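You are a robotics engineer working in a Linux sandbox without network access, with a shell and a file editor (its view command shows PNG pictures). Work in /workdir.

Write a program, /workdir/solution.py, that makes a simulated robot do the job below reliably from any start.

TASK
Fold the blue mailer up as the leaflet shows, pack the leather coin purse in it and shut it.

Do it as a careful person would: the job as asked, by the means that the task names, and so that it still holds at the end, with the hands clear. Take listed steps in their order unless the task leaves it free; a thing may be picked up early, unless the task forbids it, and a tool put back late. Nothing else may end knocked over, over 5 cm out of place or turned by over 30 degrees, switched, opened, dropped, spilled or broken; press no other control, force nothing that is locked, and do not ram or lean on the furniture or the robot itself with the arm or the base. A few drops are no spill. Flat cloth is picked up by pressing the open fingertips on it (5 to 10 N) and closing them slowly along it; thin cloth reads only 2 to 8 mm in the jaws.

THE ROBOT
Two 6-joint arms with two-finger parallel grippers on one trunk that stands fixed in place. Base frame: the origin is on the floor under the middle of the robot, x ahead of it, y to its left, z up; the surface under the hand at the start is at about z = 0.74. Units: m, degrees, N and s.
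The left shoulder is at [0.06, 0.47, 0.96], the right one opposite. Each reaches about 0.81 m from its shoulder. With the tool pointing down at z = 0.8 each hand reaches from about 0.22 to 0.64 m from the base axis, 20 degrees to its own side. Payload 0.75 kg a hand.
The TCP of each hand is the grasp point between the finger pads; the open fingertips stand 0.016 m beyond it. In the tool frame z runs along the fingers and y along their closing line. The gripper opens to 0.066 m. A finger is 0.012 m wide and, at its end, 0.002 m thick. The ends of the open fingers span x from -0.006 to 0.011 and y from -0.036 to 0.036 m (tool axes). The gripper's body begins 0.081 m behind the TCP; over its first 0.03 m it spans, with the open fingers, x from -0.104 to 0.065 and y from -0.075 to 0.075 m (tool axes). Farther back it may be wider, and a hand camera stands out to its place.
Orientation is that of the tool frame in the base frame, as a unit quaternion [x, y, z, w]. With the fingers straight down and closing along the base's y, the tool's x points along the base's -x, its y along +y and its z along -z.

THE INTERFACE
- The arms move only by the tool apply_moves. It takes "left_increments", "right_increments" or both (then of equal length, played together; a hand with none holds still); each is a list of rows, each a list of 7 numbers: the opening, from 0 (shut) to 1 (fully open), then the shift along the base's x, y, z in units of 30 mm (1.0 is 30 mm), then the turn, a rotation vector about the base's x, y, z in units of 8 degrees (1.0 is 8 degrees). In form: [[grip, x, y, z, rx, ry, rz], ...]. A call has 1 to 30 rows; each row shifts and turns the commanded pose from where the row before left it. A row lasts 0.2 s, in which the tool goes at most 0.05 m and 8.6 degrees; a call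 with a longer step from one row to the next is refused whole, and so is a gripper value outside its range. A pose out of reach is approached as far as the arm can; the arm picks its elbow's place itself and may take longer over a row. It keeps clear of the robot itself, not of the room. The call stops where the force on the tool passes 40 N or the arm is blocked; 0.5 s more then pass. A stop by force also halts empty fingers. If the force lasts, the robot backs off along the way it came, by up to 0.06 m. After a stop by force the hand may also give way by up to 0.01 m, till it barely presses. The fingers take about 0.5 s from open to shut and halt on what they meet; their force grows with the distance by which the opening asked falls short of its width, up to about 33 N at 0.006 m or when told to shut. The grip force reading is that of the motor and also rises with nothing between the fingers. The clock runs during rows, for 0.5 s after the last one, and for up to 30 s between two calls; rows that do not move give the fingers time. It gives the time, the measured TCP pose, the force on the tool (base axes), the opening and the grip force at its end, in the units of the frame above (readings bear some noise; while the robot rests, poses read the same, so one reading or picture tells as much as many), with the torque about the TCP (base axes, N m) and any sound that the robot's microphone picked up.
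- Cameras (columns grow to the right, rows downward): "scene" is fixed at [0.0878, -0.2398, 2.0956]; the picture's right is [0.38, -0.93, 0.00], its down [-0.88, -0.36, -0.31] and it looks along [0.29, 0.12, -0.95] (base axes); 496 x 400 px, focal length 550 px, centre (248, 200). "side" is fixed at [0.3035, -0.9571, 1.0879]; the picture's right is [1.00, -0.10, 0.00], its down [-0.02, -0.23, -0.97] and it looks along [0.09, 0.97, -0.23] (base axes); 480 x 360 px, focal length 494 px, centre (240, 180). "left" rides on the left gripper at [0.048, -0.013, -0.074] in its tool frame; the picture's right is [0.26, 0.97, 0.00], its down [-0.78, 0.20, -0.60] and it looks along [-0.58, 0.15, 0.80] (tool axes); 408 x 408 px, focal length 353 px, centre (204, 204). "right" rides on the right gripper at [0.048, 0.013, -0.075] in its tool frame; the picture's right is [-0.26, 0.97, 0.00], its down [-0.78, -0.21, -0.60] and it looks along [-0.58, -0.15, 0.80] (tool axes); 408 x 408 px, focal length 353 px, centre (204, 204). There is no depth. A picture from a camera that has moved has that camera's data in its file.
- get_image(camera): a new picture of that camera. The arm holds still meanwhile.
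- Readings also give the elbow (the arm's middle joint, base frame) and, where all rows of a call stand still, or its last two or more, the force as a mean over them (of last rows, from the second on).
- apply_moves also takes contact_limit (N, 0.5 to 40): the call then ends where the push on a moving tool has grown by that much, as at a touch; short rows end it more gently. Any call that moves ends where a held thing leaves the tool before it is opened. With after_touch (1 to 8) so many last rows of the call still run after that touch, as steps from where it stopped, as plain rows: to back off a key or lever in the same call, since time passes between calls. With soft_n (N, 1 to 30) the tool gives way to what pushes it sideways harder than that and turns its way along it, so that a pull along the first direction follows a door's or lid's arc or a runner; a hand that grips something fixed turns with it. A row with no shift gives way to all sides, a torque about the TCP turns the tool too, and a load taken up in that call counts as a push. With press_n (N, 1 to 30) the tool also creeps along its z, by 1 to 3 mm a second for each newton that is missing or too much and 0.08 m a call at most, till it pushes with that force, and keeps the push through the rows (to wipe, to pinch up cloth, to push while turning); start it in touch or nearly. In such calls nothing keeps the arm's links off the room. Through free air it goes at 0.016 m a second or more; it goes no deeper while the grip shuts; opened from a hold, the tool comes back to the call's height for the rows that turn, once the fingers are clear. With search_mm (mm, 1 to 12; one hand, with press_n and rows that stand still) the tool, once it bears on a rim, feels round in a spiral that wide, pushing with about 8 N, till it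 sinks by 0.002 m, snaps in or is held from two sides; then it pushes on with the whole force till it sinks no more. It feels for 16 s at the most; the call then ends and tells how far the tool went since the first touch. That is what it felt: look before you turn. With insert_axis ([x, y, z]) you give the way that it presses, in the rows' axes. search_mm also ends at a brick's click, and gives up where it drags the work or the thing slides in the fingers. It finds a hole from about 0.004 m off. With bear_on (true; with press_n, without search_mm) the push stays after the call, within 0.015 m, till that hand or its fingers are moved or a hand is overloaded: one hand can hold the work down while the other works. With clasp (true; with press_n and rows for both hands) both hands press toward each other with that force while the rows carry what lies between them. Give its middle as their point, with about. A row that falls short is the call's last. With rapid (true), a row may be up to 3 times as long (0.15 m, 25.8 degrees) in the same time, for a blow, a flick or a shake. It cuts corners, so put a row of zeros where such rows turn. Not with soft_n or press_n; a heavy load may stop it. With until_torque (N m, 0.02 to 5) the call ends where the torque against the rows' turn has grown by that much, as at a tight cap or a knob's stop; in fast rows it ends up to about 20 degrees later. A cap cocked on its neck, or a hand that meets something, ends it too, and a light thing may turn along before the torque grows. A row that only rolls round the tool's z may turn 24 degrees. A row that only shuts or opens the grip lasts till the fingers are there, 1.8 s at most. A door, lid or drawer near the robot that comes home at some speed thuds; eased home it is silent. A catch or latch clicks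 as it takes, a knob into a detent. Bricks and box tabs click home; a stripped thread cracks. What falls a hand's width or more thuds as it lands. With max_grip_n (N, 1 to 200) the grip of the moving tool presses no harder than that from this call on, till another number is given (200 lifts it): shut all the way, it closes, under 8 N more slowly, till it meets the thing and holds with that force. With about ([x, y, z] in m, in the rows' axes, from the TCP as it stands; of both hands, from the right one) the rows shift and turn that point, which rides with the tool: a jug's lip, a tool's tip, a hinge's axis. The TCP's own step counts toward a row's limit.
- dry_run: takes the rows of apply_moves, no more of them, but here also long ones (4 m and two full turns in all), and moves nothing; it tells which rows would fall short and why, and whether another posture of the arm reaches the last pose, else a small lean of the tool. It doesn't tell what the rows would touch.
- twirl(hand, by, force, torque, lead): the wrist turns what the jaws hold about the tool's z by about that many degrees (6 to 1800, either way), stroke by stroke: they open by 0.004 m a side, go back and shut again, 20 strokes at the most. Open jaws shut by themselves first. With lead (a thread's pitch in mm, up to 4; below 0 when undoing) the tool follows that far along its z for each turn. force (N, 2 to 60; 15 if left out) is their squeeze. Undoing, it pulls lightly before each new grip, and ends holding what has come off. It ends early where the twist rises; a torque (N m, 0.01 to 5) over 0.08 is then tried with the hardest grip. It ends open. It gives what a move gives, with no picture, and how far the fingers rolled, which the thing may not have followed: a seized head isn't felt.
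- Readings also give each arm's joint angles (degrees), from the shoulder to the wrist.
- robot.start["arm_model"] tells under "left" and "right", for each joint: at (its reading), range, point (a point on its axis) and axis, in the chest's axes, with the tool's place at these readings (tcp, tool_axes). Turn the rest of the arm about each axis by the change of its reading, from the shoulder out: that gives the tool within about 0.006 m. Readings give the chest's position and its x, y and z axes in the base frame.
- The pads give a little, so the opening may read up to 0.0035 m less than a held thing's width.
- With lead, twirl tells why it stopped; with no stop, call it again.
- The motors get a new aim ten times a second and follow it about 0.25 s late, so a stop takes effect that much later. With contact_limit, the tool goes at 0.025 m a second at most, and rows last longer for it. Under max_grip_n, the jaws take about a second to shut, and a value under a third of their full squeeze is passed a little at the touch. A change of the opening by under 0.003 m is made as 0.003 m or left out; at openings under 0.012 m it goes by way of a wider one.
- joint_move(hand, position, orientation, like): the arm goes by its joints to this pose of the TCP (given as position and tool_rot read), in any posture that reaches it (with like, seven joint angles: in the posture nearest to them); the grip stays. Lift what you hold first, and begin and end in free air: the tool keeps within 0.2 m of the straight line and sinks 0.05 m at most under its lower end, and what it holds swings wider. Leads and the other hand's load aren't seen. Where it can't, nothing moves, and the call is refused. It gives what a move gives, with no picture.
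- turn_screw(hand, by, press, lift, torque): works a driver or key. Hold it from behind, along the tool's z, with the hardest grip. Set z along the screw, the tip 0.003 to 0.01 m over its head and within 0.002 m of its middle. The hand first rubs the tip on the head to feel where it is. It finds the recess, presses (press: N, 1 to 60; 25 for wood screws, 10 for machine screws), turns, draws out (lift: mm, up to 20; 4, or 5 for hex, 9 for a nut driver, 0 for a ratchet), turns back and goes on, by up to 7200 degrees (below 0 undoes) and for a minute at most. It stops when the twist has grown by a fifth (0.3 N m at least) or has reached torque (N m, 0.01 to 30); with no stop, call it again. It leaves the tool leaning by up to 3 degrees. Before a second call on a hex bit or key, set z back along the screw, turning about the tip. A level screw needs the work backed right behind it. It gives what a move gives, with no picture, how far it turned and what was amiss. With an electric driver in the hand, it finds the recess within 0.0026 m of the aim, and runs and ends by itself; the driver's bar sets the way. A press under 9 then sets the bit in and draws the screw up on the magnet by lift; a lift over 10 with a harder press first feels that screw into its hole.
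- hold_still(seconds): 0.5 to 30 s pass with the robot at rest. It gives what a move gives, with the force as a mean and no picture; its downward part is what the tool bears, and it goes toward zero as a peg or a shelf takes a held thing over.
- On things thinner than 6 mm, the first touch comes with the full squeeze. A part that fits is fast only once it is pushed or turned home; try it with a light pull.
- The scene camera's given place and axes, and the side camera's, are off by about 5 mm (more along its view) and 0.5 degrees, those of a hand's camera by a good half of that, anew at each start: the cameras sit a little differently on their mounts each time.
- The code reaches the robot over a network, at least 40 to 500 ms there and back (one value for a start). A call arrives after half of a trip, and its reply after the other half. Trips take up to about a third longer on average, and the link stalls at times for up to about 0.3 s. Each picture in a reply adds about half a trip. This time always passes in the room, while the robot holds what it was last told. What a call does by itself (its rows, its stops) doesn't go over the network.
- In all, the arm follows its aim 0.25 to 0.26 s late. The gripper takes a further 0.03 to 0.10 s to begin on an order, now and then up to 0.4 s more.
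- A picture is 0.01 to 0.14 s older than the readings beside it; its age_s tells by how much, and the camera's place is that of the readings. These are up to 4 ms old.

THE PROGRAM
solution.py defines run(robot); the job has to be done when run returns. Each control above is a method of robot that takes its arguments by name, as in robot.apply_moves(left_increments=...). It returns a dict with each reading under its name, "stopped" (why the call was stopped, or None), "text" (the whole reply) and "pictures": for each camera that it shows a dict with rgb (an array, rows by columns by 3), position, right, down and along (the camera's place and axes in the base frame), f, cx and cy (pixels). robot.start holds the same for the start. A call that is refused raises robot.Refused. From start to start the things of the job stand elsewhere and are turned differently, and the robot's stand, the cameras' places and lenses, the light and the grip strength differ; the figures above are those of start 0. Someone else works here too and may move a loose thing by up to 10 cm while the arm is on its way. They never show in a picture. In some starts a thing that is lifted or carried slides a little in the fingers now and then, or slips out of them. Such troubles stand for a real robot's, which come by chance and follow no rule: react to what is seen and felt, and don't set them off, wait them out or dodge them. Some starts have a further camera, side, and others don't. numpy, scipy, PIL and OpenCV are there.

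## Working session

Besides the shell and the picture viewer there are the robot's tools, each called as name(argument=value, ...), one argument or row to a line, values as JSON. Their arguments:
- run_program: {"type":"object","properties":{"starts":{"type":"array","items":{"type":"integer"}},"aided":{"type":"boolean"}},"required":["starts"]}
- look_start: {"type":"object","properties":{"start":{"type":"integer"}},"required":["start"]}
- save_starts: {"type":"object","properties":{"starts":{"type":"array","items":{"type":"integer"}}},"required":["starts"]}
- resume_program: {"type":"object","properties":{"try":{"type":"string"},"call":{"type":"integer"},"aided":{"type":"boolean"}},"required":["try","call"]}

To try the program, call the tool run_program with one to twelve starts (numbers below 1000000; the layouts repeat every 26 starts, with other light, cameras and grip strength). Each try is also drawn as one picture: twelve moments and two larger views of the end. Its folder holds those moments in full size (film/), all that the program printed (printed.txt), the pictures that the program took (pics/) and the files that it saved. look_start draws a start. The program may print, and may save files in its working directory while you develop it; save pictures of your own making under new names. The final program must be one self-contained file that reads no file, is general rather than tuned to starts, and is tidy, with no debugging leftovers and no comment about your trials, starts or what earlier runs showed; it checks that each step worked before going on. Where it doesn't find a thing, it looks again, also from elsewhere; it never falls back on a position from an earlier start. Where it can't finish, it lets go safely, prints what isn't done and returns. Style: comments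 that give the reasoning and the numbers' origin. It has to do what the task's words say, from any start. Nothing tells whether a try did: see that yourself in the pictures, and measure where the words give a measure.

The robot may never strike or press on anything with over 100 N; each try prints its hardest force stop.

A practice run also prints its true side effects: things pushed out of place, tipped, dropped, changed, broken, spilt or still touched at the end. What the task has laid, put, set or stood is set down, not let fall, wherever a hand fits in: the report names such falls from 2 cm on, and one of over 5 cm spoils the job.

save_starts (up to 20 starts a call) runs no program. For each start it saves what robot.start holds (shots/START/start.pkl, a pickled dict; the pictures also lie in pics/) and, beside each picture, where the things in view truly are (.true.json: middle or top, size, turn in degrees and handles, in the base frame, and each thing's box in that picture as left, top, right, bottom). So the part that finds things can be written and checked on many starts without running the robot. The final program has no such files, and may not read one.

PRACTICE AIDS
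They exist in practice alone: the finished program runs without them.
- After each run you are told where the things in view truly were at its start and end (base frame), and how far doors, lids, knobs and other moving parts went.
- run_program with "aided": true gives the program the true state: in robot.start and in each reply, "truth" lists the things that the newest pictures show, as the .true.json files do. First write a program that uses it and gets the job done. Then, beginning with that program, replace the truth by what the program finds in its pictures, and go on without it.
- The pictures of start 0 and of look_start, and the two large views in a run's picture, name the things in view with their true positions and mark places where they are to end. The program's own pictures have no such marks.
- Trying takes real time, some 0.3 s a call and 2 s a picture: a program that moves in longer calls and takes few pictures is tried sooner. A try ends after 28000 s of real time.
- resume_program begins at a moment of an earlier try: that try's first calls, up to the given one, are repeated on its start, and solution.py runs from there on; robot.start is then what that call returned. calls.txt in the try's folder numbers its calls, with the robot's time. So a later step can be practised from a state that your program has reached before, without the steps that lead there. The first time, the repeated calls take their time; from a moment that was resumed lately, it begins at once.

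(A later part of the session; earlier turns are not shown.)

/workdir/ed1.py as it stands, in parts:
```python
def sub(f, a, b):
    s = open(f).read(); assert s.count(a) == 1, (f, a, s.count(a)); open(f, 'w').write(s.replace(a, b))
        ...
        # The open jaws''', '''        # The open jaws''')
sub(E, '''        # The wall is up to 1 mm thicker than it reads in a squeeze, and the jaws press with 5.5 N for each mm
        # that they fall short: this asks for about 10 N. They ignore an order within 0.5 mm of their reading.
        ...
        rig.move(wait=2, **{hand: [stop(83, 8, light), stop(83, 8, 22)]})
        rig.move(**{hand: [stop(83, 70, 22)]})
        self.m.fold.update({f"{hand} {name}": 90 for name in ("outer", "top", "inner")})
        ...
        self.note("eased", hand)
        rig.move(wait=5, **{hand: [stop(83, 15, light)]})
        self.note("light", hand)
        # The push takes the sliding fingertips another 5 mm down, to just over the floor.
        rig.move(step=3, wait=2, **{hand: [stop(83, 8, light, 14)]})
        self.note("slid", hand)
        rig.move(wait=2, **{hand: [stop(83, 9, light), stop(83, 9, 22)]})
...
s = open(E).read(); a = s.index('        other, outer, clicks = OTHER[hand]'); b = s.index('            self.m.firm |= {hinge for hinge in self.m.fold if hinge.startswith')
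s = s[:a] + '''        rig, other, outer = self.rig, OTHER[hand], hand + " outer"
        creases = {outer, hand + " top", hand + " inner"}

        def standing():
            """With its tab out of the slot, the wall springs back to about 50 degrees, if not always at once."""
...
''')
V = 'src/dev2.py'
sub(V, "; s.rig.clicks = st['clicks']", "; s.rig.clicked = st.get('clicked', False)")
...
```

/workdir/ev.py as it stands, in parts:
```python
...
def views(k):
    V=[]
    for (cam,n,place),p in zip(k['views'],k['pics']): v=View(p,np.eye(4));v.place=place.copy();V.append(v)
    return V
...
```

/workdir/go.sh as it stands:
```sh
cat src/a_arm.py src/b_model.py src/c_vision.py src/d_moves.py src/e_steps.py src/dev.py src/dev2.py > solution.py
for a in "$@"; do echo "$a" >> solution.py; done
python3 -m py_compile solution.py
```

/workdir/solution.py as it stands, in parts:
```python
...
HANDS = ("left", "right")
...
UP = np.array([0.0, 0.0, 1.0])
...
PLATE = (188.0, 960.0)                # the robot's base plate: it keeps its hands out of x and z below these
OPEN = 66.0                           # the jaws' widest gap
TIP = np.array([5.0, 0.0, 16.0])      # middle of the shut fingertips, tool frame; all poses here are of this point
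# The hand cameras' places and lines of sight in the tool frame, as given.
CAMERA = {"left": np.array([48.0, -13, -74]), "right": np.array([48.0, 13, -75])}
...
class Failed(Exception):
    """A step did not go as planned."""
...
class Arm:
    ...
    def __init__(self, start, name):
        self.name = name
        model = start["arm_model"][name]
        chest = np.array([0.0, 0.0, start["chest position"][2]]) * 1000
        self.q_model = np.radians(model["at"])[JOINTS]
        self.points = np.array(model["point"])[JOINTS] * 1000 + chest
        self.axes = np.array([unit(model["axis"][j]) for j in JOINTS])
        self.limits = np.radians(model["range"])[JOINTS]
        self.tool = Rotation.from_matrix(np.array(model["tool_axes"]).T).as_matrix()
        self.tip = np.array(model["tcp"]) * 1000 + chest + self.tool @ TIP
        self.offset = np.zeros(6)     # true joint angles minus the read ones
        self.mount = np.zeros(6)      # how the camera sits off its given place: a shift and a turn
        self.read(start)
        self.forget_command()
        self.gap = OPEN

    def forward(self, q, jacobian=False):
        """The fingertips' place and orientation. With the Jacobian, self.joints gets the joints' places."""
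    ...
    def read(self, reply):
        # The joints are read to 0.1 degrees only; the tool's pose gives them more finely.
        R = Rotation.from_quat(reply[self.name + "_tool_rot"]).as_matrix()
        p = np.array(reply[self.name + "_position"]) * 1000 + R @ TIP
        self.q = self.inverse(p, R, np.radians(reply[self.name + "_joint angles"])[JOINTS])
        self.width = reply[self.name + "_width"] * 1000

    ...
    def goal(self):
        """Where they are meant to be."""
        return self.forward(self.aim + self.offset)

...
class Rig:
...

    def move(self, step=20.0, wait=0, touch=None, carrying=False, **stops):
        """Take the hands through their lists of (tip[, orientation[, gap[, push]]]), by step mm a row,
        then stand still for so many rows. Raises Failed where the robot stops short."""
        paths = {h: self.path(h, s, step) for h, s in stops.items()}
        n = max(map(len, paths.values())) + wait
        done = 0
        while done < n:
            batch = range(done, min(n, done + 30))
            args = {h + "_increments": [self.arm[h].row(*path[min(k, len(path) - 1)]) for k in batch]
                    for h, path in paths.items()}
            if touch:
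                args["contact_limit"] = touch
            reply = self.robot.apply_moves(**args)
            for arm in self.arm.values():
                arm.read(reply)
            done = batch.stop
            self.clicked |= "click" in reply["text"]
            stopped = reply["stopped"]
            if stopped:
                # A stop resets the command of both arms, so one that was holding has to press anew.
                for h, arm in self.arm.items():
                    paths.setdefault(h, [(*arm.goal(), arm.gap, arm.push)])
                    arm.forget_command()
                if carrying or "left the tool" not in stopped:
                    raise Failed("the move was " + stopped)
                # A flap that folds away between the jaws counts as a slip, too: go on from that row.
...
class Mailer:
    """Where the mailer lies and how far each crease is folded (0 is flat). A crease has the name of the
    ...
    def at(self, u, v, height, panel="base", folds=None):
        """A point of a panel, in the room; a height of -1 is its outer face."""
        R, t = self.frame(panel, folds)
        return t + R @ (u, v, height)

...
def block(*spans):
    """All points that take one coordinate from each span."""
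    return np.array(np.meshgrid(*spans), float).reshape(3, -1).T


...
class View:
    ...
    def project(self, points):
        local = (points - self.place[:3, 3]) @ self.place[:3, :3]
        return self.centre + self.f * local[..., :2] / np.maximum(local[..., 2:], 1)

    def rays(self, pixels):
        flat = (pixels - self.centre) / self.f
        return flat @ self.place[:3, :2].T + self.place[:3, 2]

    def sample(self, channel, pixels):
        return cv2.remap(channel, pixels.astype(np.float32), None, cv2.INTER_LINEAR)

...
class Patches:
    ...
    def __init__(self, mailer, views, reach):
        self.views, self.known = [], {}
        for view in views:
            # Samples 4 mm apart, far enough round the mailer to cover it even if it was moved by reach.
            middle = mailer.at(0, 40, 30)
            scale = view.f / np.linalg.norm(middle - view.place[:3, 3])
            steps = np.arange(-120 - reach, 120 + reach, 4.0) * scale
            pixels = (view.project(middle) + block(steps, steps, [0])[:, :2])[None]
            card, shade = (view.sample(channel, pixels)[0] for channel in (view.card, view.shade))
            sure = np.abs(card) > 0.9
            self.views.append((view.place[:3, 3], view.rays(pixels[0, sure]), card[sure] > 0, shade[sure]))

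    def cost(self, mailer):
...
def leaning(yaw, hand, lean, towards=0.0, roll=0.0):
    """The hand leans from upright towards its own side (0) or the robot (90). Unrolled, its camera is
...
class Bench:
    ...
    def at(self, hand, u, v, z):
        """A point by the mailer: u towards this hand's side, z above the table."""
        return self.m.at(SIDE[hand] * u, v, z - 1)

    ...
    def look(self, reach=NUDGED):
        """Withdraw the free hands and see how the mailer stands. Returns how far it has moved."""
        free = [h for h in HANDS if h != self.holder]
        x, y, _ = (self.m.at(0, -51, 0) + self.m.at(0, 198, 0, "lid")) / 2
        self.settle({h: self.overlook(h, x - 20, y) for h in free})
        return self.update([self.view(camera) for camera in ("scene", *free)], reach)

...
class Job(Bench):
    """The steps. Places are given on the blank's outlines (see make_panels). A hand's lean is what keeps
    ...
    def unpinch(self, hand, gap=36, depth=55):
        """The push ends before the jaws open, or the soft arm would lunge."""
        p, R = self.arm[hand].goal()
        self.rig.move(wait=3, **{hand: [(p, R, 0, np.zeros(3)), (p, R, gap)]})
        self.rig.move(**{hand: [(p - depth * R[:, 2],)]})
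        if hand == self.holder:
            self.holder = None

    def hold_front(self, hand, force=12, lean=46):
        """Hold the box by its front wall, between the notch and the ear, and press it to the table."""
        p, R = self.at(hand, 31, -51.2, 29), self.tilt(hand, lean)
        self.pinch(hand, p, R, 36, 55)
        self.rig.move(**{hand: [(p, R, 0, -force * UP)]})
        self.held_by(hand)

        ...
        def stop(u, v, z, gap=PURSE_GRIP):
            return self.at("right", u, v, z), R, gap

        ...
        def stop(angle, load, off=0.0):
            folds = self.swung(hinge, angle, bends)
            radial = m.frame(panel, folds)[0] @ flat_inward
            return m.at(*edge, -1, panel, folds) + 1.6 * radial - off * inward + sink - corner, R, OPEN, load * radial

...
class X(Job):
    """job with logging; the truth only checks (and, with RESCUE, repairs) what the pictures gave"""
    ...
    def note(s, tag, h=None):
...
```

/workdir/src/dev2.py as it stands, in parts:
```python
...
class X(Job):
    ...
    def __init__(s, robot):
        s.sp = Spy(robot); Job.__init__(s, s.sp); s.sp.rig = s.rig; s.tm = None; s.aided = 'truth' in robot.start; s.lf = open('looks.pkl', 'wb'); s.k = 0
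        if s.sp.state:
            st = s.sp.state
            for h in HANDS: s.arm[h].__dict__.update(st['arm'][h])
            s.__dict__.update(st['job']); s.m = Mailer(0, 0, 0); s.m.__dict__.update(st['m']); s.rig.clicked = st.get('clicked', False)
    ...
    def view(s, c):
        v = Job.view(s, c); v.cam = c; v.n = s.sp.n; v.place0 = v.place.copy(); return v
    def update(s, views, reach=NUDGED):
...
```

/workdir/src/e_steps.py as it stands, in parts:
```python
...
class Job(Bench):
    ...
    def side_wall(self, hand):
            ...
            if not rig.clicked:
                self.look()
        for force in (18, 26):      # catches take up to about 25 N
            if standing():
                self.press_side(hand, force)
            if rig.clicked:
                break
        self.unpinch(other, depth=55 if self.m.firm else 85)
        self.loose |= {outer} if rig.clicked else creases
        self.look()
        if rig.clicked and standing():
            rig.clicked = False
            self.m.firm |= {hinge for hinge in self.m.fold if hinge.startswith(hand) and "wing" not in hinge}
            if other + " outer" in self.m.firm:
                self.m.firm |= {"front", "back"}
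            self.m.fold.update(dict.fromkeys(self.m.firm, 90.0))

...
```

```bash
cd /workdir; sed -i 's/        self.loose |= {outer} if rig.clicked else creases/        self.loose |= creases/' src/e_steps.py; sh go.sh "RESUME=('077_start2613',305)" "UNTIL=12" "RESCUE=False"; cat dry.py | head -50
```

```text
"""design-time dry run: executes Job steps on a fake rig"""
import pickle
exec(open('vz.py').read());exec(open('src/d_moves.py').read());exec(open('src/e_steps.py').read())
class FakeRobot:
    Refused=ZeroDivisionError
    def __init__(s,st): s.start=st
    def hold_still(s,**k): pass
class FakeRig(Rig):
    def __init__(s,st): super().__init__(FakeRobot(st));s.log=[]
    def jump(s,h,*a): s.arm[h].exact=True
    def move(s,step=20.,wait=0,touch=None,carrying=0,**stops):
        s.clicks+=1
        paths={h:s.path(h,v,step) for h,v in stops.items()}
        for k in range(max(map(len,paths.values()))):
            for h,p in paths.items():
                a=s.arm[h];t=p[min(k,len(p)-1)];a.row(*t);a.q=a.aim.copy();a.width=48 if t[2] else 2
            s.log.append({h:(*s.arm[h].goal(),s.arm[h].gap,np.degrees(s.arm[h].aim),h in paths) for h in HANDS})
class D(Job):
    def __init__(s,n):
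        st=pickle.load(open(f'shots/{n}/start.pkl','rb'));Job.__init__(s,FakeRobot(st));s.rig=FakeRig(st);s.arm=s.rig.arm;T=truth0(n)
        b,p=T['blue mailer'],T['leather coin purse'];s.m=Mailer(*np.array(b['centre'][:2])*1000,b['yaw']);s.purse=np.r_[np.array(p['centre'][:2])*1000,p['yaw']]
        s.leaflet=leaflet_foot(View(st['pictures']['scene'],np.eye(4)))
    def view(s,c): return None
    def update(s,v): return 0
    def survey(s): s.aside()
    def spot_purse(s,*a): return s.purse
    def draw_purse(s): Job.draw_purse(s);s.purse=s.purse+75*np.r_[unit(np.array([60,-470])-s.purse[:2]),0];print('(drawn)',end='')
    def note(s,*a): pass
    def packed(s): return True
    def report(s,tag):
        L=s.rig.log;s.rig.log=[];txt=''
        if not L: return ''
        leaf=np.vstack([s.leaflet+(0.72*z,0,z) for z in range(0,260,8)])
        hh=min(clearance(hand_cloud(*r['left'][:3]),r['right'][0]+0,*r['right'][1:3]) if 0 else hhc(r) for r in L[::3])
        if hh<15: txt+=f' hh{hh:.0f}'
        for h in HANDS:
            M=[r[h] for r in L if r[h][4]]
            if not M: continue
            Q=np.array([r[3] for r in M]);w=0
            for q in Q[::2]: s.arm[h].forward(np.radians(q),True);w=max(w,np.linalg.norm(s.arm[h].joints[4]-s.arm[h].joints[1]))
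            lc=min(part_room(leaf,*r[:3]) for r in M[::2]);pl=min(np.maximum(c[:,0]-PLATE[0],c[:,2]-PLATE[1]).min() for c in (hand_cloud(*r[:3]) for r in M[::3]))
            if Q[:,4].min()<15: txt+=f' {h[0]}q5 {Q[:,4].min():.0f}'
            if abs(Q[:,[3,5]]).max()>170: txt+=f' {h[0]}q46 {abs(Q[:,[3,5]]).max():.0f}'
            if w>583: txt+=f' {h[0]}w{w:.0f}'
            if lc<15: txt+=f' {h[0]}leaf{lc:.0f}'
            if pl<5: txt+=f' {h[0]}plate{pl:.0f}'
        return f' [{tag}:{txt}]' if txt else ''
def part_room(cloud,p,R,gap):
    local=(cloud-p)@R
    return min((local@f[:,:3].T+f[:,3]).max(1).min() for _,f in hand_parts(round(gap)))
```

resume_program(
  try="077_start2613",
  call=305,
  aided=true,
)

```text
start 2613: the program ran to its end; ended at 823 s after 76 calls; force stops 0; side effects: none; picture: runs/081_start2613/film.png
truly, at the start (base frame, m): blue mailer middle [0.418, 0.1, 0.741], turned -73.0 degrees; leather coin purse middle [0.492, -0.118, 0.752], turned 21.0 degrees; blue mailer inside top [0.422, 0.101, 0.742], turned -73.0 degrees; blue mailer left front ear middle [0.316, 0.18, 0.741], turned to -0.0 degrees (shut 90.0, open 0.0); blue mailer left outer wall middle [0.385, 0.206, 0.741], turned to -0.0 degrees (shut 90.0, open 0.0); blue mailer left wall top middle [0.377, 0.231, 0.741], turned to -0.0 degrees (shut 90.0, open 0.0); blue mailer front wall middle [0.346, 0.078, 0.741], turned to 0.0 degrees (shut 90.0, open 0.0); blue mailer left inner wall middle [0.37, 0.256, 0.741], turned to 0.0 degrees (shut 90.0, open 0.0); blue mailer left back ear middle [0.457, 0.223, 0.741], turned to 0.0 degrees (shut 90.0, open 0.0); blue mailer right front ear middle [0.379, -0.023, 0.741], turned to -0.0 degrees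 (shut 90.0, open 0.0); blue mailer back wall middle [0.49, 0.122, 0.741], turned to -0.0 degrees (shut 90.0, open 0.0); blue mailer right wall top middle [0.458, -0.032, 0.741], turned to -0.0 degrees (shut 90.0, open 0.0); blue mailer right inner wall middle [0.466, -0.057, 0.741], turned to 0.0 degrees (shut 90.0, open 0.0); blue mailer right outer wall middle [0.45, -0.006, 0.741], turned to -0.0 degrees (shut 90.0, open 0.0); blue mailer left lid wing middle [0.534, 0.234, 0.741], turned to 0.0 degrees (shut 90.0, open 0.0); blue mailer lid middle [0.56, 0.143, 0.741], turned to -0.0 degrees (shut 90.0, open 0.0)
truly, at the end (base frame, m): blue mailer middle [0.403, -0.009, 0.741], turned -89.0 degrees; leather coin purse middle [0.494, -0.347, 0.752], turned 87.0 degrees; blue mailer inside top [0.407, -0.009, 0.742], turned -89.0 degrees; blue mailer left lid wing middle [0.455, 0.086, 0.84], turned to 0.1 degrees (shut 90.0, open 0.0); blue mailer right lid wing middle [0.459, -0.102, 0.84], turned to -0.6 degrees (shut 90.0, open 0.0); blue mailer left wall top middle [0.401, 0.075, 0.789], turned to 85.0 degrees (shut 90.0, open 0.0); blue mailer right wall top middle [0.405, -0.094, 0.789], turned to 87.7 degrees (shut 90.0, open 0.0); blue mailer left outer wall middle [0.401, 0.078, 0.765], turned to 89.4 degrees (shut 90.0, open 0.0); blue mailer right outer wall middle [0.405, -0.096, 0.765], turned to 89.4 degrees (shut 90.0, open 0.0); blue mailer right front ear middle [0.375, -0.094, 0.764], turned to 89.4 degrees (shut 90.0, open 0.0); blue mailer left inner wall middle [0.401, 0.072, 0.766], turned to 94.1 degrees (shut 90.0, open 0.0); blue mailer left front ear middle [0.372, 0.075, 0.764], turned to 89.4 degrees (shut 90.0, open 0.0); blue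 mailer left back ear middle [0.431, 0.076, 0.764], turned to 89.4 degrees (shut 90.0, open 0.0); blue mailer right inner wall middle [0.405, -0.09, 0.766], turned to 91.4 degrees (shut 90.0, open 0.0); blue mailer right back ear middle [0.434, -0.093, 0.764], turned to 89.4 degrees (shut 90.0, open 0.0); blue mailer tuck flap middle [0.459, -0.008, 0.909], turned to -0.0 degrees (shut 90.0, open 0.0)
truly, parts that move: blue mailer left front ear turns from 90 (shut) to 0 (open) degrees: -0 at the start, -12 to 141.6 on the way, 89.4 at the end; blue mailer left outer wall turns from 90 (shut) to 0 (open) degrees: -0 at the start, -0 to 90.5 on the way, 89.4 at the end; blue mailer left wall top turns from 90 (shut) to 0 (open) degrees: -0 at the start, -0.2 to 100 on the way, 85 at the end; blue mailer front wall turns from 90 (shut) to 0 (open) degrees: 0 at the start, 0 to 144 on the way, 89 at the end; blue mailer left inner wall turns from 90 (shut) to 0 (open) degrees: 0 at the start, -1.5 to 109.9 on the way, 94.1 at the end; blue mailer left back ear turns from 90 (shut) to 0 (open) degrees: 0 at the start, -9.3 to 146 on the way, 89.4 at the end; blue mailer right front ear turns from 90 (shut) to 0 (open) degrees: -0 at the start, -12 to 145.6 on the way, 89.4 at the end; blue mailer back wall turns from 90 (shut) to 0 (open) degrees: -0 at the start, -0 to 89.4 on the way, 89.4 at the end
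```

```bash
cd /workdir; cat runs/081_start2613/out.txt | cut -c1-170
```

```text
305 resumed /workdir/runs/077_start2613/state305.key
305 ===== 10 the left wall rolled and locked t=697
309 hold l at [-30.4 -51.4  28.4] err [ 0.6 -0.2 -0.6] F [-4. -4.  5.] w1.9 g33 back=78 front=89 LBE=87 LFE=84 LI=6 LO=32 LT=41 RBE=89 RFE=87 RI=2 RO=38 RT=37? | 425 0 -8
311 look [ 0.   0.2 -0. ]  |  1.3s
318 look [-0.1  0.5 -0. ]  | front=85? 1.9s
322 hold r at [58.6 54.4 62.2] err [ 2.6 -0.8 -0.2] F [-8. 14.  8.] w1.2 g33 back=86 lid=-7 | 400 -4 -88.6 1
324 look [-0.3  1.1 -0.1]  |  1.3s
326 over l at [-67.5 -17.3  49.4] err [-0.   0.7 -0.6] F [-9. -8.  3.] w45.0 g1 LBE=89 LFE=89 LI=10 LO=88 LT=68 RT=40? | 399 -6 -88.0 1
327 down l at [-66.4 -16.8  43.6] err [0.6 1.2 1.1] F [-9. -9.  3.] w41.8 g0 LO=90 LT=79 | 399 -6 -88.0 1
328 down l at [-67.8 -16.1  30.9] err [2.7 1.9 3.4] F [-11.  -8.   5.] w33.2 g0 LI=25 LT=99 RT=37 | 399 -7 -87.6 1
329 down l at [-70.9 -16.9  27.2] err [3.1 1.1 3.7] F [-12.  -7.   5.] w24.5 g1 back=88 LI=45 lid=-9 | 400 -7 -87.2 1
330 low l at [-72.2 -14.4  16.4] err [ 4.8 -0.4  1.4] F [-11.  -9.   4.] w22.0 g1 LI=59 | 400 -8 -87.2 1
332 eased l at [-79.4 -14.4  17.2] err [ 3.6 -0.4  2.2] F [13.  8. -6.] w12.1 g1 LI=102 LT=73 | 399 -5 -88.0 1
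333 light l at [-80.2 -14.6  17.3] err [ 2.8 -0.6  2.3] F [12.  7.  0.] w7.7 g6 LI=108 | 399 -6 -88.0 1
334 TEXT ['heard: click']
334 slid l at [-80.1 -15.1  12. ] err [ 2.9 -1.1  4. ] F [-0. -3. 22.] w7.1 g23 front=87 LI=95 LT=86 | 398 -5 -88.0 1
338 pressed l at [-84.9 -13.3  48.6] err [-1.9  0.7 -0.4] F [10.  7. 23.] w4.0 g1 front=89? | 398 -6 -87.6 1
345 look [ 0.9  0.1 -0.3]  | lid=-3? 4.8s
348 look [ 0.7  0.6 -0.3]  |  1.8s
348 ===== 11 the right wall rolled and locked t=761
352 hold l at [-30.1 -50.9  28.5] err [ 0.9  0.3 -0.5] F [-5. -4. 16.] w1.9 g33  | 400 -4 -88.0 
354 look [ 0.9  0.5 -0.3]  |  1.4s
356 over r at [ 70.  -17.8  49.3] err [ 2.5  0.2 -0.7] F [ 13. -11.   5.] w45.3 g1 RFE=90 RI=7 RO=90 RT=68 | 400 -4 -87.9 
357 down r at [ 69.9 -16.3  42.5] err [ 2.9  1.7 -0. ] F [ 15. -11.   7.] w42.8 g2 lid=-1? RBE=90 RI=9 RT=83 | 400 -4 -87.8 
358 down r at [ 73.  -13.3  30.7] err [2.5 4.7 3.2] F [14. -9.  9.] w33.5 g2 RFE=92 RI=23 RT=101 | 401 -3 -87.5 
359 TEXT ['stopped in row 2 (right hand): the held thing left the tool; the commanded pose is now the measured one']
360 down r at [ 76.6 -14.9  24.6] err [2.6 3.1 1.1] F [12. -6.  6.] w25.4 g2 RI=48 | 401 -3 -87.2 
361 low r at [ 76.3 -14.2  19. ] err [-0.7 -0.2  4. ] F [ 13. -12.  11.] w19.8 g6 RFE=90 RI=57 | 401 -2 -87.1 
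363 eased r at [ 82.3 -14.1  18.8] err [-0.7 -0.1  3.8] F [-8.  8. -2.] w12.1 g0 RI=106 RT=72 | 401 -2 -87.2 
364 light r at [ 82.2 -14.8  18.7] err [-0.8 -0.8  3.7] F [-8.  5.  0.] w7.7 g5  | 401 -2 -87.4 
365 TEXT ['heard: click']
365 slid r at [ 82.4 -17.9   2.5] err [-0.6 -3.9 -5.5] F [ 4. -7. 16.] w7.7 g6 RI=92 RT=88 | 400 -2 -87.8 
369 pressed r at [ 85.6 -14.4  50.1] err [ 2.6 -0.4  1.1] F [ 8. -9. 26.] w3.1 g0  | 400 -1 -87.7 
378 look [ 1.   1.  -0.3]  |  5.0s
381 look [ 0.8  0.6 -0.3]  |  0.8s
381 ===== END t=817
```

```bash
cd /workdir; cat > ed2.py <<'EOF'
exec(open('ed1.py').read().split("sub(A,")[0])
sub(E, '''        rig.move(wait=5, **{hand: [stop(83, 15, light)]})
        self.note("light", hand)
        # The push takes the sliding fingertips another 5 mm down, to just over the floor.
        rig.move(step=3, wait=2, **{hand: [stop(83, 8, light, 14)]})
''', '''        # The push takes the sliding fingertips another 5 mm down, to just over the floor.
        rig.move(step=3, wait=2, **{hand: [stop(83, 15, light)] * 6 + [stop(83, 9, light, 12)]})
''')
EOF
python3 ed2.py; cat > sab2.py <<'EOF'

_draw = Job.draw_tab
PLAN = {'left': ['roll', 'pinch'], 'right': ['drag']}
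def draw_tab(s, hand):
    if not PLAN[hand]: return _draw(s, hand)
    what = PLAN[hand].pop(0); stop = partial(s.on_side, hand)
    s.rig.move(step=5, **{hand: [stop(77, 15, 21)]})
    if what != 'roll': s.rig.move(wait=3, **{hand: [stop(83, 15, 0)]})
    if what == 'drag':
        s.unpinch('left')
        m = Mailer(420, -235, -140)
        way = [Mailer(*p) for p in np.linspace((s.m.x, s.m.y, s.m.yaw), (420, -235, -140), 8)]
        s.rig.move(step=10, right=[(m.at(83, -14, 15), leaning(m.yaw, 'right', 0, 0, -90)) for m in way])
        p, R = s.arm['right'].goal()
        s.rig.move(wait=2, right=[(p, R, 24)]); s.rig.move(right=[(p + 140 * UP, R, 24)])
        s.note('dragged', 'right'); raise Failed('sabotage')
    s.rig.move(wait=2, **{hand: [stop(80, 15, 30)]}); s.rig.move(**{hand: [stop(83, 75, 34)]}); s.note('SAB ' + what, hand)
X.draw_tab = draw_tab
EOF
sh go.sh "RESUME=('077_start2613',305)" "UNTIL=12" "RESCUE=False"; cat sab2.py >> solution.py
```

```text
(no output)
```

resume_program(
  try="077_start2613",
  call=305,
  aided=true,
)

```text
start 2613: the program ran to its end; ended at 929 s after 141 calls; force stops 0; side effects: pk mailer right side is still touched; pk mailer right dust is still touched; picture: runs/082_start2613/film.png
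truly, at the start (base frame, m): blue mailer middle [0.418, 0.1, 0.741], turned -73.0 degrees; leather coin purse middle [0.492, -0.118, 0.752], turned 21.0 degrees; blue mailer inside top [0.422, 0.101, 0.742], turned -73.0 degrees; blue mailer left front ear middle [0.316, 0.18, 0.741], turned to -0.0 degrees (shut 90.0, open 0.0); blue mailer left outer wall middle [0.385, 0.206, 0.741], turned to -0.0 degrees (shut 90.0, open 0.0); blue mailer left wall top middle [0.377, 0.231, 0.741], turned to -0.0 degrees (shut 90.0, open 0.0); blue mailer front wall middle [0.346, 0.078, 0.741], turned to 0.0 degrees (shut 90.0, open 0.0); blue mailer left inner wall middle [0.37, 0.256, 0.741], turned to 0.0 degrees (shut 90.0, open 0.0); blue mailer left back ear middle [0.457, 0.223, 0.741], turned to 0.0 degrees (shut 90.0, open 0.0); blue mailer right front ear middle [0.379, -0.023, 0.741], turned to -0.0 degrees (shut 90.0, open 0.0); blue mailer back wall middle [0.49, 0.122, 0.741], turned to -0.0 degrees (shut 90.0, open 0.0); blue mailer right wall top middle [0.458, -0.032, 0.741], turned to -0.0 degrees (shut 90.0, open 0.0); blue mailer right inner wall middle [0.466, -0.057, 0.741], turned to 0.0 degrees (shut 90.0, open 0.0); blue mailer right outer wall middle [0.45, -0.006, 0.741], turned to -0.0 degrees (shut 90.0, open 0.0); blue mailer left lid wing middle [0.534, 0.234, 0.741], turned to 0.0 degrees (shut 90.0, open 0.0); blue mailer lid middle [0.56, 0.143, 0.741], turned to -0.0 degrees (shut 90.0, open 0.0)
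truly, at the end (base frame, m): blue mailer middle [0.415, -0.224, 0.8], turned -148.0 degrees; blue mailer inside top [0.418, -0.227, 0.8], turned -148.0 degrees; blue mailer right inner wall middle [0.383, -0.251, 0.892], turned to 64.1 degrees (shut 90.0, open 0.0); blue mailer right wall top middle [0.363, -0.262, 0.902], turned to 54.2 degrees (shut 90.0, open 0.0); blue mailer right outer wall middle [0.359, -0.261, 0.877], turned to 54.9 degrees (shut 90.0, open 0.0); blue mailer right back ear middle [0.385, -0.281, 0.867], turned to 88.1 degrees (shut 90.0, open 0.0); blue mailer right front ear middle [0.358, -0.228, 0.873], turned to 87.0 degrees (shut 90.0, open 0.0); blue mailer right lid wing middle [0.434, -0.291, 0.929], turned to 0.7 degrees (shut 90.0, open 0.0); blue mailer back wall middle [0.452, -0.265, 0.813], turned to 88.5 degrees (shut 90.0, open 0.0); blue mailer front wall middle [0.406, -0.173, 0.824], turned to 88.9 degrees (shut 90.0, open 0.0); blue mailer lid middle [0.497, -0.252, 0.87], turned to -1.1 degrees (shut 90.0, open 0.0); blue mailer tuck flap middle [0.539, -0.241, 0.925], turned to -0.0 degrees (shut 90.0, open 0.0); blue mailer left inner wall middle [0.484, -0.185, 0.769], turned to 84.0 degrees (shut 90.0, open 0.0); blue mailer left wall top middle [0.5, -0.179, 0.785], turned to 95.2 degrees (shut 90.0, open 0.0); blue mailer left back ear middle [0.499, -0.211, 0.763], turned to 89.4 degrees (shut 90.0, open 0.0); blue mailer left outer wall middle [0.488, -0.183, 0.765], turned to 89.4 degrees (shut 90.0, open 0.0)
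truly, parts that move: blue mailer left front ear turns from 90 (shut) to 0 (open) degrees: -0 at the start, -0 to 90 on the way, 89.4 at the end; blue mailer left outer wall turns from 90 (shut) to 0 (open) degrees: -0 at the start, -0 to 90.5 on the way, 89.4 at the end; blue mailer left wall top turns from 90 (shut) to 0 (open) degrees: -0 at the start, -0 to 99.9 on the way, 95.2 at the end; blue mailer front wall turns from 90 (shut) to 0 (open) degrees: 0 at the start, 0 to 89.8 on the way, 88.9 at the end; blue mailer left inner wall turns from 90 (shut) to 0 (open) degrees: 0 at the start, 0 to 110.1 on the way, 84 at the end; blue mailer left back ear turns from 90 (shut) to 0 (open) degrees: 0 at the start, 0 to 90 on the way, 89.4 at the end; blue mailer right front ear turns from 90 (shut) to 0 (open) degrees: -0 at the start, -0 to 90.5 on the way, 87 at the end; blue mailer back wall turns from 90 (shut) to 0 (open) degrees: -0 at the start, -0 to 88.8 on the way, 88.5 at the end
While getting the right wall rolled and locked: sabotage
```

```bash
cd /workdir; cat runs/082_start2613/out.txt | grep -v " down " | cut -c1-170
```

```text
305 resumed /workdir/runs/081_start2613/state305.key
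305 ===== 10 the left wall rolled and locked t=697
309 hold l at [-30.  -51.6  28.7] err [ 1.  -0.4 -0.3] F [-6. -6.  6.] w1.9 g33 back=78 front=89 LBE=87 LFE=84 LI=6 LO=32 LT=41 RBE=89 RFE=87 RI=2 RO=38 RT=38? | 424 -0 -
311 look [0.1 0.2 0. ]  |  1.2s
318 look [ 0.1  0.5 -0.1]  | front=85? 1.6s
322 hold r at [58.2 56.  63. ] err [2.2 0.8 0.5] F [-7. 10.  7.] w1.2 g33 back=85 lid=-6 | 401 -4 -88.7 1
324 look [ 0.   0.7 -0.1] RO+4 |  1.2s
326 over l at [-67.5 -17.2  49.6] err [ 0.   0.8 -0.4] F [-8. -8.  5.] w45.0 g0 LBE=89 LFE=89 LI=10 LO=89 LT=67 RT=42? | 400 -6 -88.2 1
330 TEXT ['stopped in row 2 (left hand): the held thing left the tool; the commanded pose is now the measured one']
333 SAB roll l at [-83.1 -13.7  72.3] err [-0.1  0.3 -2.7] F [-1. -1. -7.] w33.5 g0 back=82 LBE=87 LFE=84 LI=31 LO=52 LT=58 lid=-4 | 399 -6 -88.4 1
337 look [-0.3  1.5 -0.1] LO+6 | LT=56? 2.0s
344 look [ 0.2  0.6 -0.1] LO+5 | back=77? lid=-0? 2.6s
347 look [ 0.1  0.7 -0.1] LO+5 |  1.8s
351 hold r at [58.  56.6 64. ] err [2.  1.3 1.6] F [-7. 15.  8.] w1.2 g33 back=84 lid=-6 | 395 -9 -87.8 1
353 look [-0.2  1.4 -0.2] LO+5 |  1.3s
355 over l at [-69.1 -17.3  48. ] err [-1.6  0.7 -2. ] F [-9. -6.  4.] w44.6 g0 LBE=89 LFE=89 LO=85 RT=40? | 394 -11 -87.4 1
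362 SAB pinch l at [-82.7 -13.2  75.2] err [0.3 0.8 0.2] F [-0. -0. -8.] w33.8 g0 LBE=87 LFE=84 LI=57 LO=52 LT=57 | 393 -11 -87.2 1
365 look [-0.3  1.3 -0.2] RO+3 |  1.4s
371 look [ 0.2  0.3 -0. ]  | back=82? lid=-2? 2.7s
374 look [ 0.2  0.3 -0. ]  |  1.7s
378 hold r at [58.4 53.4 63.4] err [ 2.4 -1.2  0.9] F [-6. 10.  7.] w1.2 g33 back=87 LT=55? lid=-5 | 388 -14 -86.9 
380 look [ 0.1  1.4 -0.2]  |  0.8s
382 over l at [-68.7 -17.6  47.4] err [-1.2  0.4 -2.6] F [-9. -7.  4.] w45.0 g0 LBE=89 LFE=89 LO=86 | 388 -15 -86.5 
386 low l at [-74.3 -15.4  15.3] err [ 2.7 -1.4  0.3] F [-12.  -9.   2.] w20.8 g0 LI=83 LT=80 | 389 -17 -85.7 
388 eased l at [-80.1 -14.1  16.5] err [ 2.9 -0.1  1.5] F [16.  8. -6.] w12.1 g1 LI=104 LO=89 LT=72 | 388 -15 -86.8 1
389 slid l at [-80.2 -14.9  13.7] err [ 2.8 -0.9  4.7] F [ 7.  1. 22.] w7.1 g20 LT=76 | 387 -15 -86.7 1
394 look [-0.2  1.3 -0.1] LBE-3 | LI=100 LT=79 1.7s
396 TEXT ['heard: click']
396 pressed l at [-82.2 -15.8  48.2] err [ 0.8 -1.8 -0.8] F [ 6.  3. 22.] w3.7 g1 front=87 LI=83 LT=96 | 386 -16 -86.2 
403 look [ 0.7  0.4 -0.2]  | lid=-2? 4.3s
406 look [ 0.7  0.6 -0.2]  |  1.6s
406 ===== 11 the right wall rolled and locked t=857
410 hold r at [ 31.4 -49.7  27.1] err [ 0.4  1.5 -1.9] F [ 3. -4.  5.] w1.9 g33 front=89 | 388 -15 -86.3 
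412 look [ 0.5  1.3 -0.3]  |  1.2s
419 look [ 0.6  0.6 -0.3]  |  1.7s
423 hold l at [-28.5 -51.9  27.2] err [ 2.5 -0.7 -1.8] F [-0.  1. 14.] w1.9 g33  | 402 -0 -90.3 
425 look [ 0.8  0.7 -0.3]  |  1.1s
427 over r at [ 70.  -18.1  48.7] err [ 2.5 -0.1 -1.3] F [ 15. -10.   7.] w45.3 g2 RFE=90 RI=7 RO=90 RT=70 | 403 -0 -90.2 
429 TEXT ['stopped in row 4 (right hand): the held thing left the tool; the commanded pose is now the measured one']
438 dragged r at [281.6 -53.6 153. ] err [ 2.9 -0.3 -3. ] F [ 0. -0. -7.] w23.9 g1 RI=78 RO=85 RT=62 | 372 -253 -128.9 46
438 MISHAP sabotage 
446 Traceback (most recent call last):
  File "solution.py", line 2034, in run
    j.achieve(*steps[j.k]); j.k += 1
    ~~~~~~~~~^^^^^^^^^^^^^
  File "solution.py", line 1888, in achieve
    look()
    ~~~~^^
  File "solution.py", line 979, in look_anew
    if self.look(DRAGGED) < 40:
       ~~~~~~~~~^^^^^^^^^
  File "solution.py", line 971, in look
    return self.update([self.view(camera) for camera in ("scene", *free)], reach)
           ~~~~~~~~~~~^^^^^^^^^^^^^^^^^^^^^^^^^^^^^^^^^^^^^^^^^^^^^^^^^^^^^^^^^^^
  File "solution.py", line 2000, in update
    d = Job.update(s, views, reach); m, tm = s.m, s.tm
  File "solution.py", line 984, in update
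    self.m, edges = track(self.m, views, sorted(self.loose), reach)
                    ~~~~~^^^^^^^^^^^^^^^^^^^^^^^^^^^^^^^^^^^^^^^^^^
  File "solution.py", line 741, in track
    expected, mailer, patches = mailer, mailer.copy(), Patches(mailer, views, reach)
                                                       ~~~~~~~^^^^^^^^^^^^^^^^^^^^^^
  File "solution.py", line 695, in __init__
    card, shade = (view.sample(channel, pixels)[0] for channel in (view.card, view.shade))
    ^^^^^^^^^^^
  File "solution.py", line 695, in <genexpr>
    card, shade = (view.sample(channel, pixels)[0] for channel in (view.card, view.shade))
                   ~~~~~~~~~~~^^^^^^^^^^^^^^^^^
  File "solution.py", line 476, in sample
    return cv2.remap(channel, pixels.astype(np.float32), None, cv2.INTER_LINEAR)
           ~~~~~~~~~^^^^^^^^^^^^^^^^^^^^^^^^^^^^^^^^^^^^^^^^^^^^^^^^^^^^^^^^^^^^
cv2.error: OpenCV(4.12.0) /io/opencv/modules/imgproc/src/imgwarp.cpp:1713: error: (-215:Assertion failed) dst.cols < SHRT_MAX && dst.rows < SHRT_MAX && src.cols < SHRT_MA
```

```bash
cd /workdir; cat > ed3.py <<'EOF'
exec(open('ed1.py').read().split("sub(A,")[0])
sub(C, '''            pixels = (view.project(middle) + block(steps, steps, [0])[:, :2])[None]
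            card, shade = (view.sample(channel, pixels)[0] for channel in (view.card, view.shade))
            sure = np.abs(card) > 0.9
            self.views.append((view.place[:3, 3], view.rays(pixels[0, sure]), card[sure] > 0, shade[sure]))
''', '''            pixels = view.project(middle) + np.dstack(np.meshgrid(steps, steps))
            card, shade = (view.sample(channel, pixels) for channel in (view.card, view.shade))
            sure = np.abs(card) > 0.9
            self.views.append((view.place[:3, 3], view.rays(pixels[sure]), card[sure] > 0, shade[sure]))
''')
sub(A, '''        self.gap = OPEN

''', '''        self.gap, self.grip = OPEN, FULL_GRIP

''')
sub(A, '''OPEN = 66.0                           # the jaws' widest gap
''', '''OPEN = 66.0                           # the jaws' widest gap
FULL_GRIP = 200                       # the limit on their force that stands for none
''')
sub(A, '''touch=None, carrying=False, **stops):''', '''touch=None, grip=FULL_GRIP, carrying=False, **stops):''')
sub(A, '''                args["contact_limit"] = touch
            reply = self.robot.apply_moves(**args)
''', '''                args["contact_limit"] = touch
            if any(self.arm[h].grip != grip for h in paths):
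                args["max_grip_n"] = grip
            reply = self.robot.apply_moves(**args)
            for h in paths:
                self.arm[h].grip = grip
''')
s = open(E).read(); a = s.index('        # The wall is up to 1 mm thicker'); b = s.index('        rig.move(**{hand: [stop(83, 70, 22)]})')
s = s[:a] + '''        # A grip does not ease reliably once it is shut, so the jaws open a little and shut anew, with 7 N.
        rig.move(wait=3, **{hand: [stop(83, 15, 13)]})
        rig.move(wait=7, grip=7, **{hand: [stop(83, 15, 0)]})
        self.note("light", hand)
        # The push takes the sliding fingertips another 5 mm down, to just over the floor.
        rig.move(step=3, wait=2, grip=7, **{hand: [stop(83, 9, 0, 12)]})
        self.note("slid", hand)
        rig.move(wait=2, grip=7, **{hand: [stop(83, 9, 0), stop(83, 9, 22)]})
''' + s[b:]
open(E, 'w').write(s)
sub('src/dev2.py', "for h in HANDS: s.arm[h].__dict__.update(st['arm'][h])", "for h in HANDS: s.arm[h].__dict__.update(st['arm'][h])  ")
sub('sab2.py', """        s.unpinch('left')
        m = Mailer(420, -235, -140)
""", """        s.rig.move(wait=2, **{hand: [stop(80, 15, 30)]}); s.rig.move(**{hand: [stop(83, 75, 34)]}); s.unpinch('left'); s.look(); s.hold_front('right', 0, 20)
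""")
sub('sab2.py', """(m.at(83, -14, 15), leaning(m.yaw, 'right', 0, 0, -90))""", """(m.at(31, -51.2, 28), leaning(m.yaw, 'right', 20))""")
sub('sab2.py', """        p, R = s.arm['right'].goal()
        s.rig.move(wait=2, right=[(p, R, 24)]); s.rig.move(right=[(p + 140 * UP, R, 24)])
""", "")
sub('sab2.py', "['roll', 'pinch']", "[]")
EOF
python3 ed3.py; sh go.sh "RESUME=('077_start2613',305)" "UNTIL=12" "RESCUE=False"; cat sab2.py >> solution.py
```

```text
(no output)
```

resume_program(
  try="077_start2613",
  call=305,
  aided=true,
)

```text
start 2613: the program ran to its end; ended at 869 s after 111 calls; force stops 0; side effects: none; picture: runs/083_start2613/film.png
truly, at the start (base frame, m): blue mailer middle [0.418, 0.1, 0.741], turned -73.0 degrees; leather coin purse middle [0.492, -0.118, 0.752], turned 21.0 degrees; blue mailer inside top [0.422, 0.101, 0.742], turned -73.0 degrees; blue mailer left front ear middle [0.316, 0.18, 0.741], turned to -0.0 degrees (shut 90.0, open 0.0); blue mailer left outer wall middle [0.385, 0.206, 0.741], turned to -0.0 degrees (shut 90.0, open 0.0); blue mailer left wall top middle [0.377, 0.231, 0.741], turned to -0.0 degrees (shut 90.0, open 0.0); blue mailer front wall middle [0.346, 0.078, 0.741], turned to 0.0 degrees (shut 90.0, open 0.0); blue mailer left inner wall middle [0.37, 0.256, 0.741], turned to 0.0 degrees (shut 90.0, open 0.0); blue mailer left back ear middle [0.457, 0.223, 0.741], turned to 0.0 degrees (shut 90.0, open 0.0); blue mailer right front ear middle [0.379, -0.023, 0.741], turned to -0.0 degrees (shut 90.0, open 0.0); blue mailer back wall middle [0.49, 0.122, 0.741], turned to -0.0 degrees (shut 90.0, open 0.0); blue mailer right wall top middle [0.458, -0.032, 0.741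], turned to -0.0 degrees (shut 90.0, open 0.0); blue mailer right inner wall middle [0.466, -0.057, 0.741], turned to 0.0 degrees (shut 90.0, open 0.0); blue mailer right outer wall middle [0.45, -0.006, 0.741], turned to -0.0 degrees (shut 90.0, open 0.0); blue mailer left lid wing middle [0.534, 0.234, 0.741], turned to 0.0 degrees (shut 90.0, open 0.0); blue mailer lid middle [0.56, 0.143, 0.741], turned to -0.0 degrees (shut 90.0, open 0.0)
truly, at the end (base frame, m): blue mailer middle [0.416, -0.243, 0.741], turned -141.0 degrees; blue mailer left wall top middle [0.482, -0.19, 0.789], turned to 84.6 degrees (shut 90.0, open 0.0); blue mailer left lid wing middle [0.524, -0.226, 0.84], turned to 0.1 degrees (shut 90.0, open 0.0); blue mailer left front ear middle [0.463, -0.168, 0.763], turned to 89.4 degrees (shut 90.0, open 0.0); blue mailer left inner wall middle [0.479, -0.192, 0.766], turned to 94.5 degrees (shut 90.0, open 0.0); blue mailer left outer wall middle [0.484, -0.188, 0.765], turned to 89.4 degrees (shut 90.0, open 0.0); blue mailer left back ear middle [0.501, -0.213, 0.764], turned to 89.4 degrees (shut 90.0, open 0.0); blue mailer front wall middle [0.384, -0.204, 0.765], turned to 90.4 degrees (shut 90.0, open 0.0); blue mailer tuck flap middle [0.452, -0.288, 0.909], turned to -0.0 degrees (shut 90.0, open 0.0); blue mailer lid middle [0.451, -0.285, 0.839], turned to -1.3 degrees (shut 90.0, open 0.0); blue mailer back wall middle [0.449, -0.284, 0.765], turned to 89.0 degrees (shut 90.0, open 0.0); blue mailer right front ear middle [0.332, -0.275, 0.763], turned to 87.0 degrees (shut 90.0, open 0.0); blue mailer right inner wall middle [0.344, -0.302, 0.79], turned to 56.8 degrees (shut 90.0, open 0.0); blue mailer right lid wing middle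 [0.378, -0.345, 0.84], turned to -0.4 degrees (shut 90.0, open 0.0); blue mailer right back ear middle [0.369, -0.32, 0.764], turned to 88.3 degrees (shut 90.0, open 0.0); blue mailer right outer wall middle [0.337, -0.308, 0.76], turned to 50.8 degrees (shut 90.0, open 0.0)
truly, parts that move: blue mailer left front ear turns from 90 (shut) to 0 (open) degrees: -0 at the start, -0 to 90 on the way, 89.4 at the end; blue mailer left outer wall turns from 90 (shut) to 0 (open) degrees: -0 at the start, -0 to 90.5 on the way, 89.4 at the end; blue mailer left wall top turns from 90 (shut) to 0 (open) degrees: -0 at the start, -0 to 100.2 on the way, 84.6 at the end; blue mailer front wall turns from 90 (shut) to 0 (open) degrees: 0 at the start, 0 to 90.4 on the way, 90.4 at the end; blue mailer left inner wall turns from 90 (shut) to 0 (open) degrees: 0 at the start, 0 to 109.8 on the way, 94.5 at the end; blue mailer left back ear turns from 90 (shut) to 0 (open) degrees: 0 at the start, 0 to 90 on the way, 89.4 at the end; blue mailer right front ear turns from 90 (shut) to 0 (open) degrees: -0 at the start, -0 to 91.5 on the way, 87 at the end; blue mailer back wall turns from 90 (shut) to 0 (open) degrees: -0 at the start, -0 to 91.2 on the way, 89 at the end
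While getting the right wall rolled and locked: sabotage
While getting the right wall rolled and locked: the mailer is not seen where it was
While getting the right wall rolled and locked: the mailer is not seen where it was
While getting the right wall rolled and locked: the mailer is not seen where it was
While getting the right wall rolled and locked: the mailer is not seen where it was
While getting the right wall rolled and locked: the mailer is not seen where it was
While getting the right wall rolled and locked: the mailer is not seen where it was
```

```bash
cd /workdir; cat runs/083_start2613/out.txt | grep -v " down " | cut -c1-170
```

```text
305 resumed /workdir/runs/082_start2613/state305.key
305 ===== 10 the left wall rolled and locked t=697
309 hold l at [-29.8 -51.5  28.7] err [ 1.2 -0.3 -0.3] F [-6. -6.  4.] w1.9 g32 back=78 front=89 LBE=87 LFE=84 LI=6 LO=32 LT=41 RBE=89 RFE=87 RI=2 RO=38 RT=38? | 425 -0 -
311 look [-0.   0.2  0. ]  |  1.3s
318 look [ 0.2  0.5 -0.1]  | front=86? lid=-2? 2.0s
322 hold r at [58.  53.6 63.4] err [ 2.  -1.6  1. ] F [-10.  14.   7.] w1.2 g33 back=89 lid=-10 | 401 -4 -88.5 1
324 look [-0.2  0.8 -0.1] RO+3 |  1.5s
326 over l at [-67.2 -17.7  49.3] err [ 0.3  0.3 -0.7] F [-9. -8.  3.] w45.0 g1 LBE=89 LFE=89 LI=10 LO=88 LT=68 | 401 -5 -88.0 1
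330 low l at [-72.  -14.4  17.7] err [ 5.  -0.4  2.7] F [-10.  -7.   4.] w21.1 g1 LI=58 LT=100 | 402 -7 -87.2 1
333 light l at [-80.1 -14.1  18.8] err [ 2.9 -0.1  3.8] F [ 2.  0. -0.] w7.1 g15 LI=108 LT=72 lid=-10 | 401 -5 -88.0 2
334 TEXT ['heard: click']
334 slid l at [-79.8 -14.9  15. ] err [ 3.3 -0.9  6. ] F [-4. -6. 20.] w7.1 g15 back=89 LI=96 LT=85 | 400 -5 -88.2 1
338 pressed l at [-85.3 -13.3  48.2] err [-2.3  0.7 -0.8] F [12.  8. 22.] w2.8 g1 front=88? | 400 -6 -88.0 1
345 look [ 0.7  0.2 -0.3]  | lid=-3? 3.6s
348 look [ 0.9  0.6 -0.3]  |  1.5s
348 ===== 11 the right wall rolled and locked t=761
352 hold l at [-30.4 -50.7  28.1] err [ 0.6  0.5 -0.9] F [-4. -3. 16.] w1.9 g33  | 403 -7 -87.7 
354 look [ 0.9  0.8 -0.3]  |  1.5s
356 over r at [ 70.4 -18.   49.2] err [ 2.9 -0.  -0.8] F [ 12. -12.   6.] w45.3 g1 lid=-1? RFE=90 RI=7 RO=90 RT=69 | 403 -7 -87.7 
359 TEXT ['stopped in row 2 (right hand): the held thing left the tool; the commanded pose is now the measured one']
372 look [ 1.1  0.9 -0.3]  | RBE=88 RFE=87 RI=57 RO=51 RT=56 4.0s
376 hold r at [ 28.6 -51.4  29.4] err [-2.4 -0.2  0.4] F [ 6. -6.  4.] w1.9 g33  | 403 -4 -86.9 
378 look [-0.4  1.1 -0.2]  |  1.1s
379 dragged r at [208.6 -49.6  29.5] err [-2.   0.7  0.5] F [-6.  8. -4.] w1.9 g33 front=90 | 418 -235 -139.6 
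379 MISHAP sabotage 
387 MISHAP the mailer is not seen where it was 
393 MISHAP the mailer is not seen where it was 
398 MISHAP the mailer is not seen where it was 
403 MISHAP the mailer is not seen where it was 
409 MISHAP the mailer is not seen where it was 
415 MISHAP the mailer is not seen where it was 
415 FAILED 6 attempts did not get the right wall rolled and locked
```

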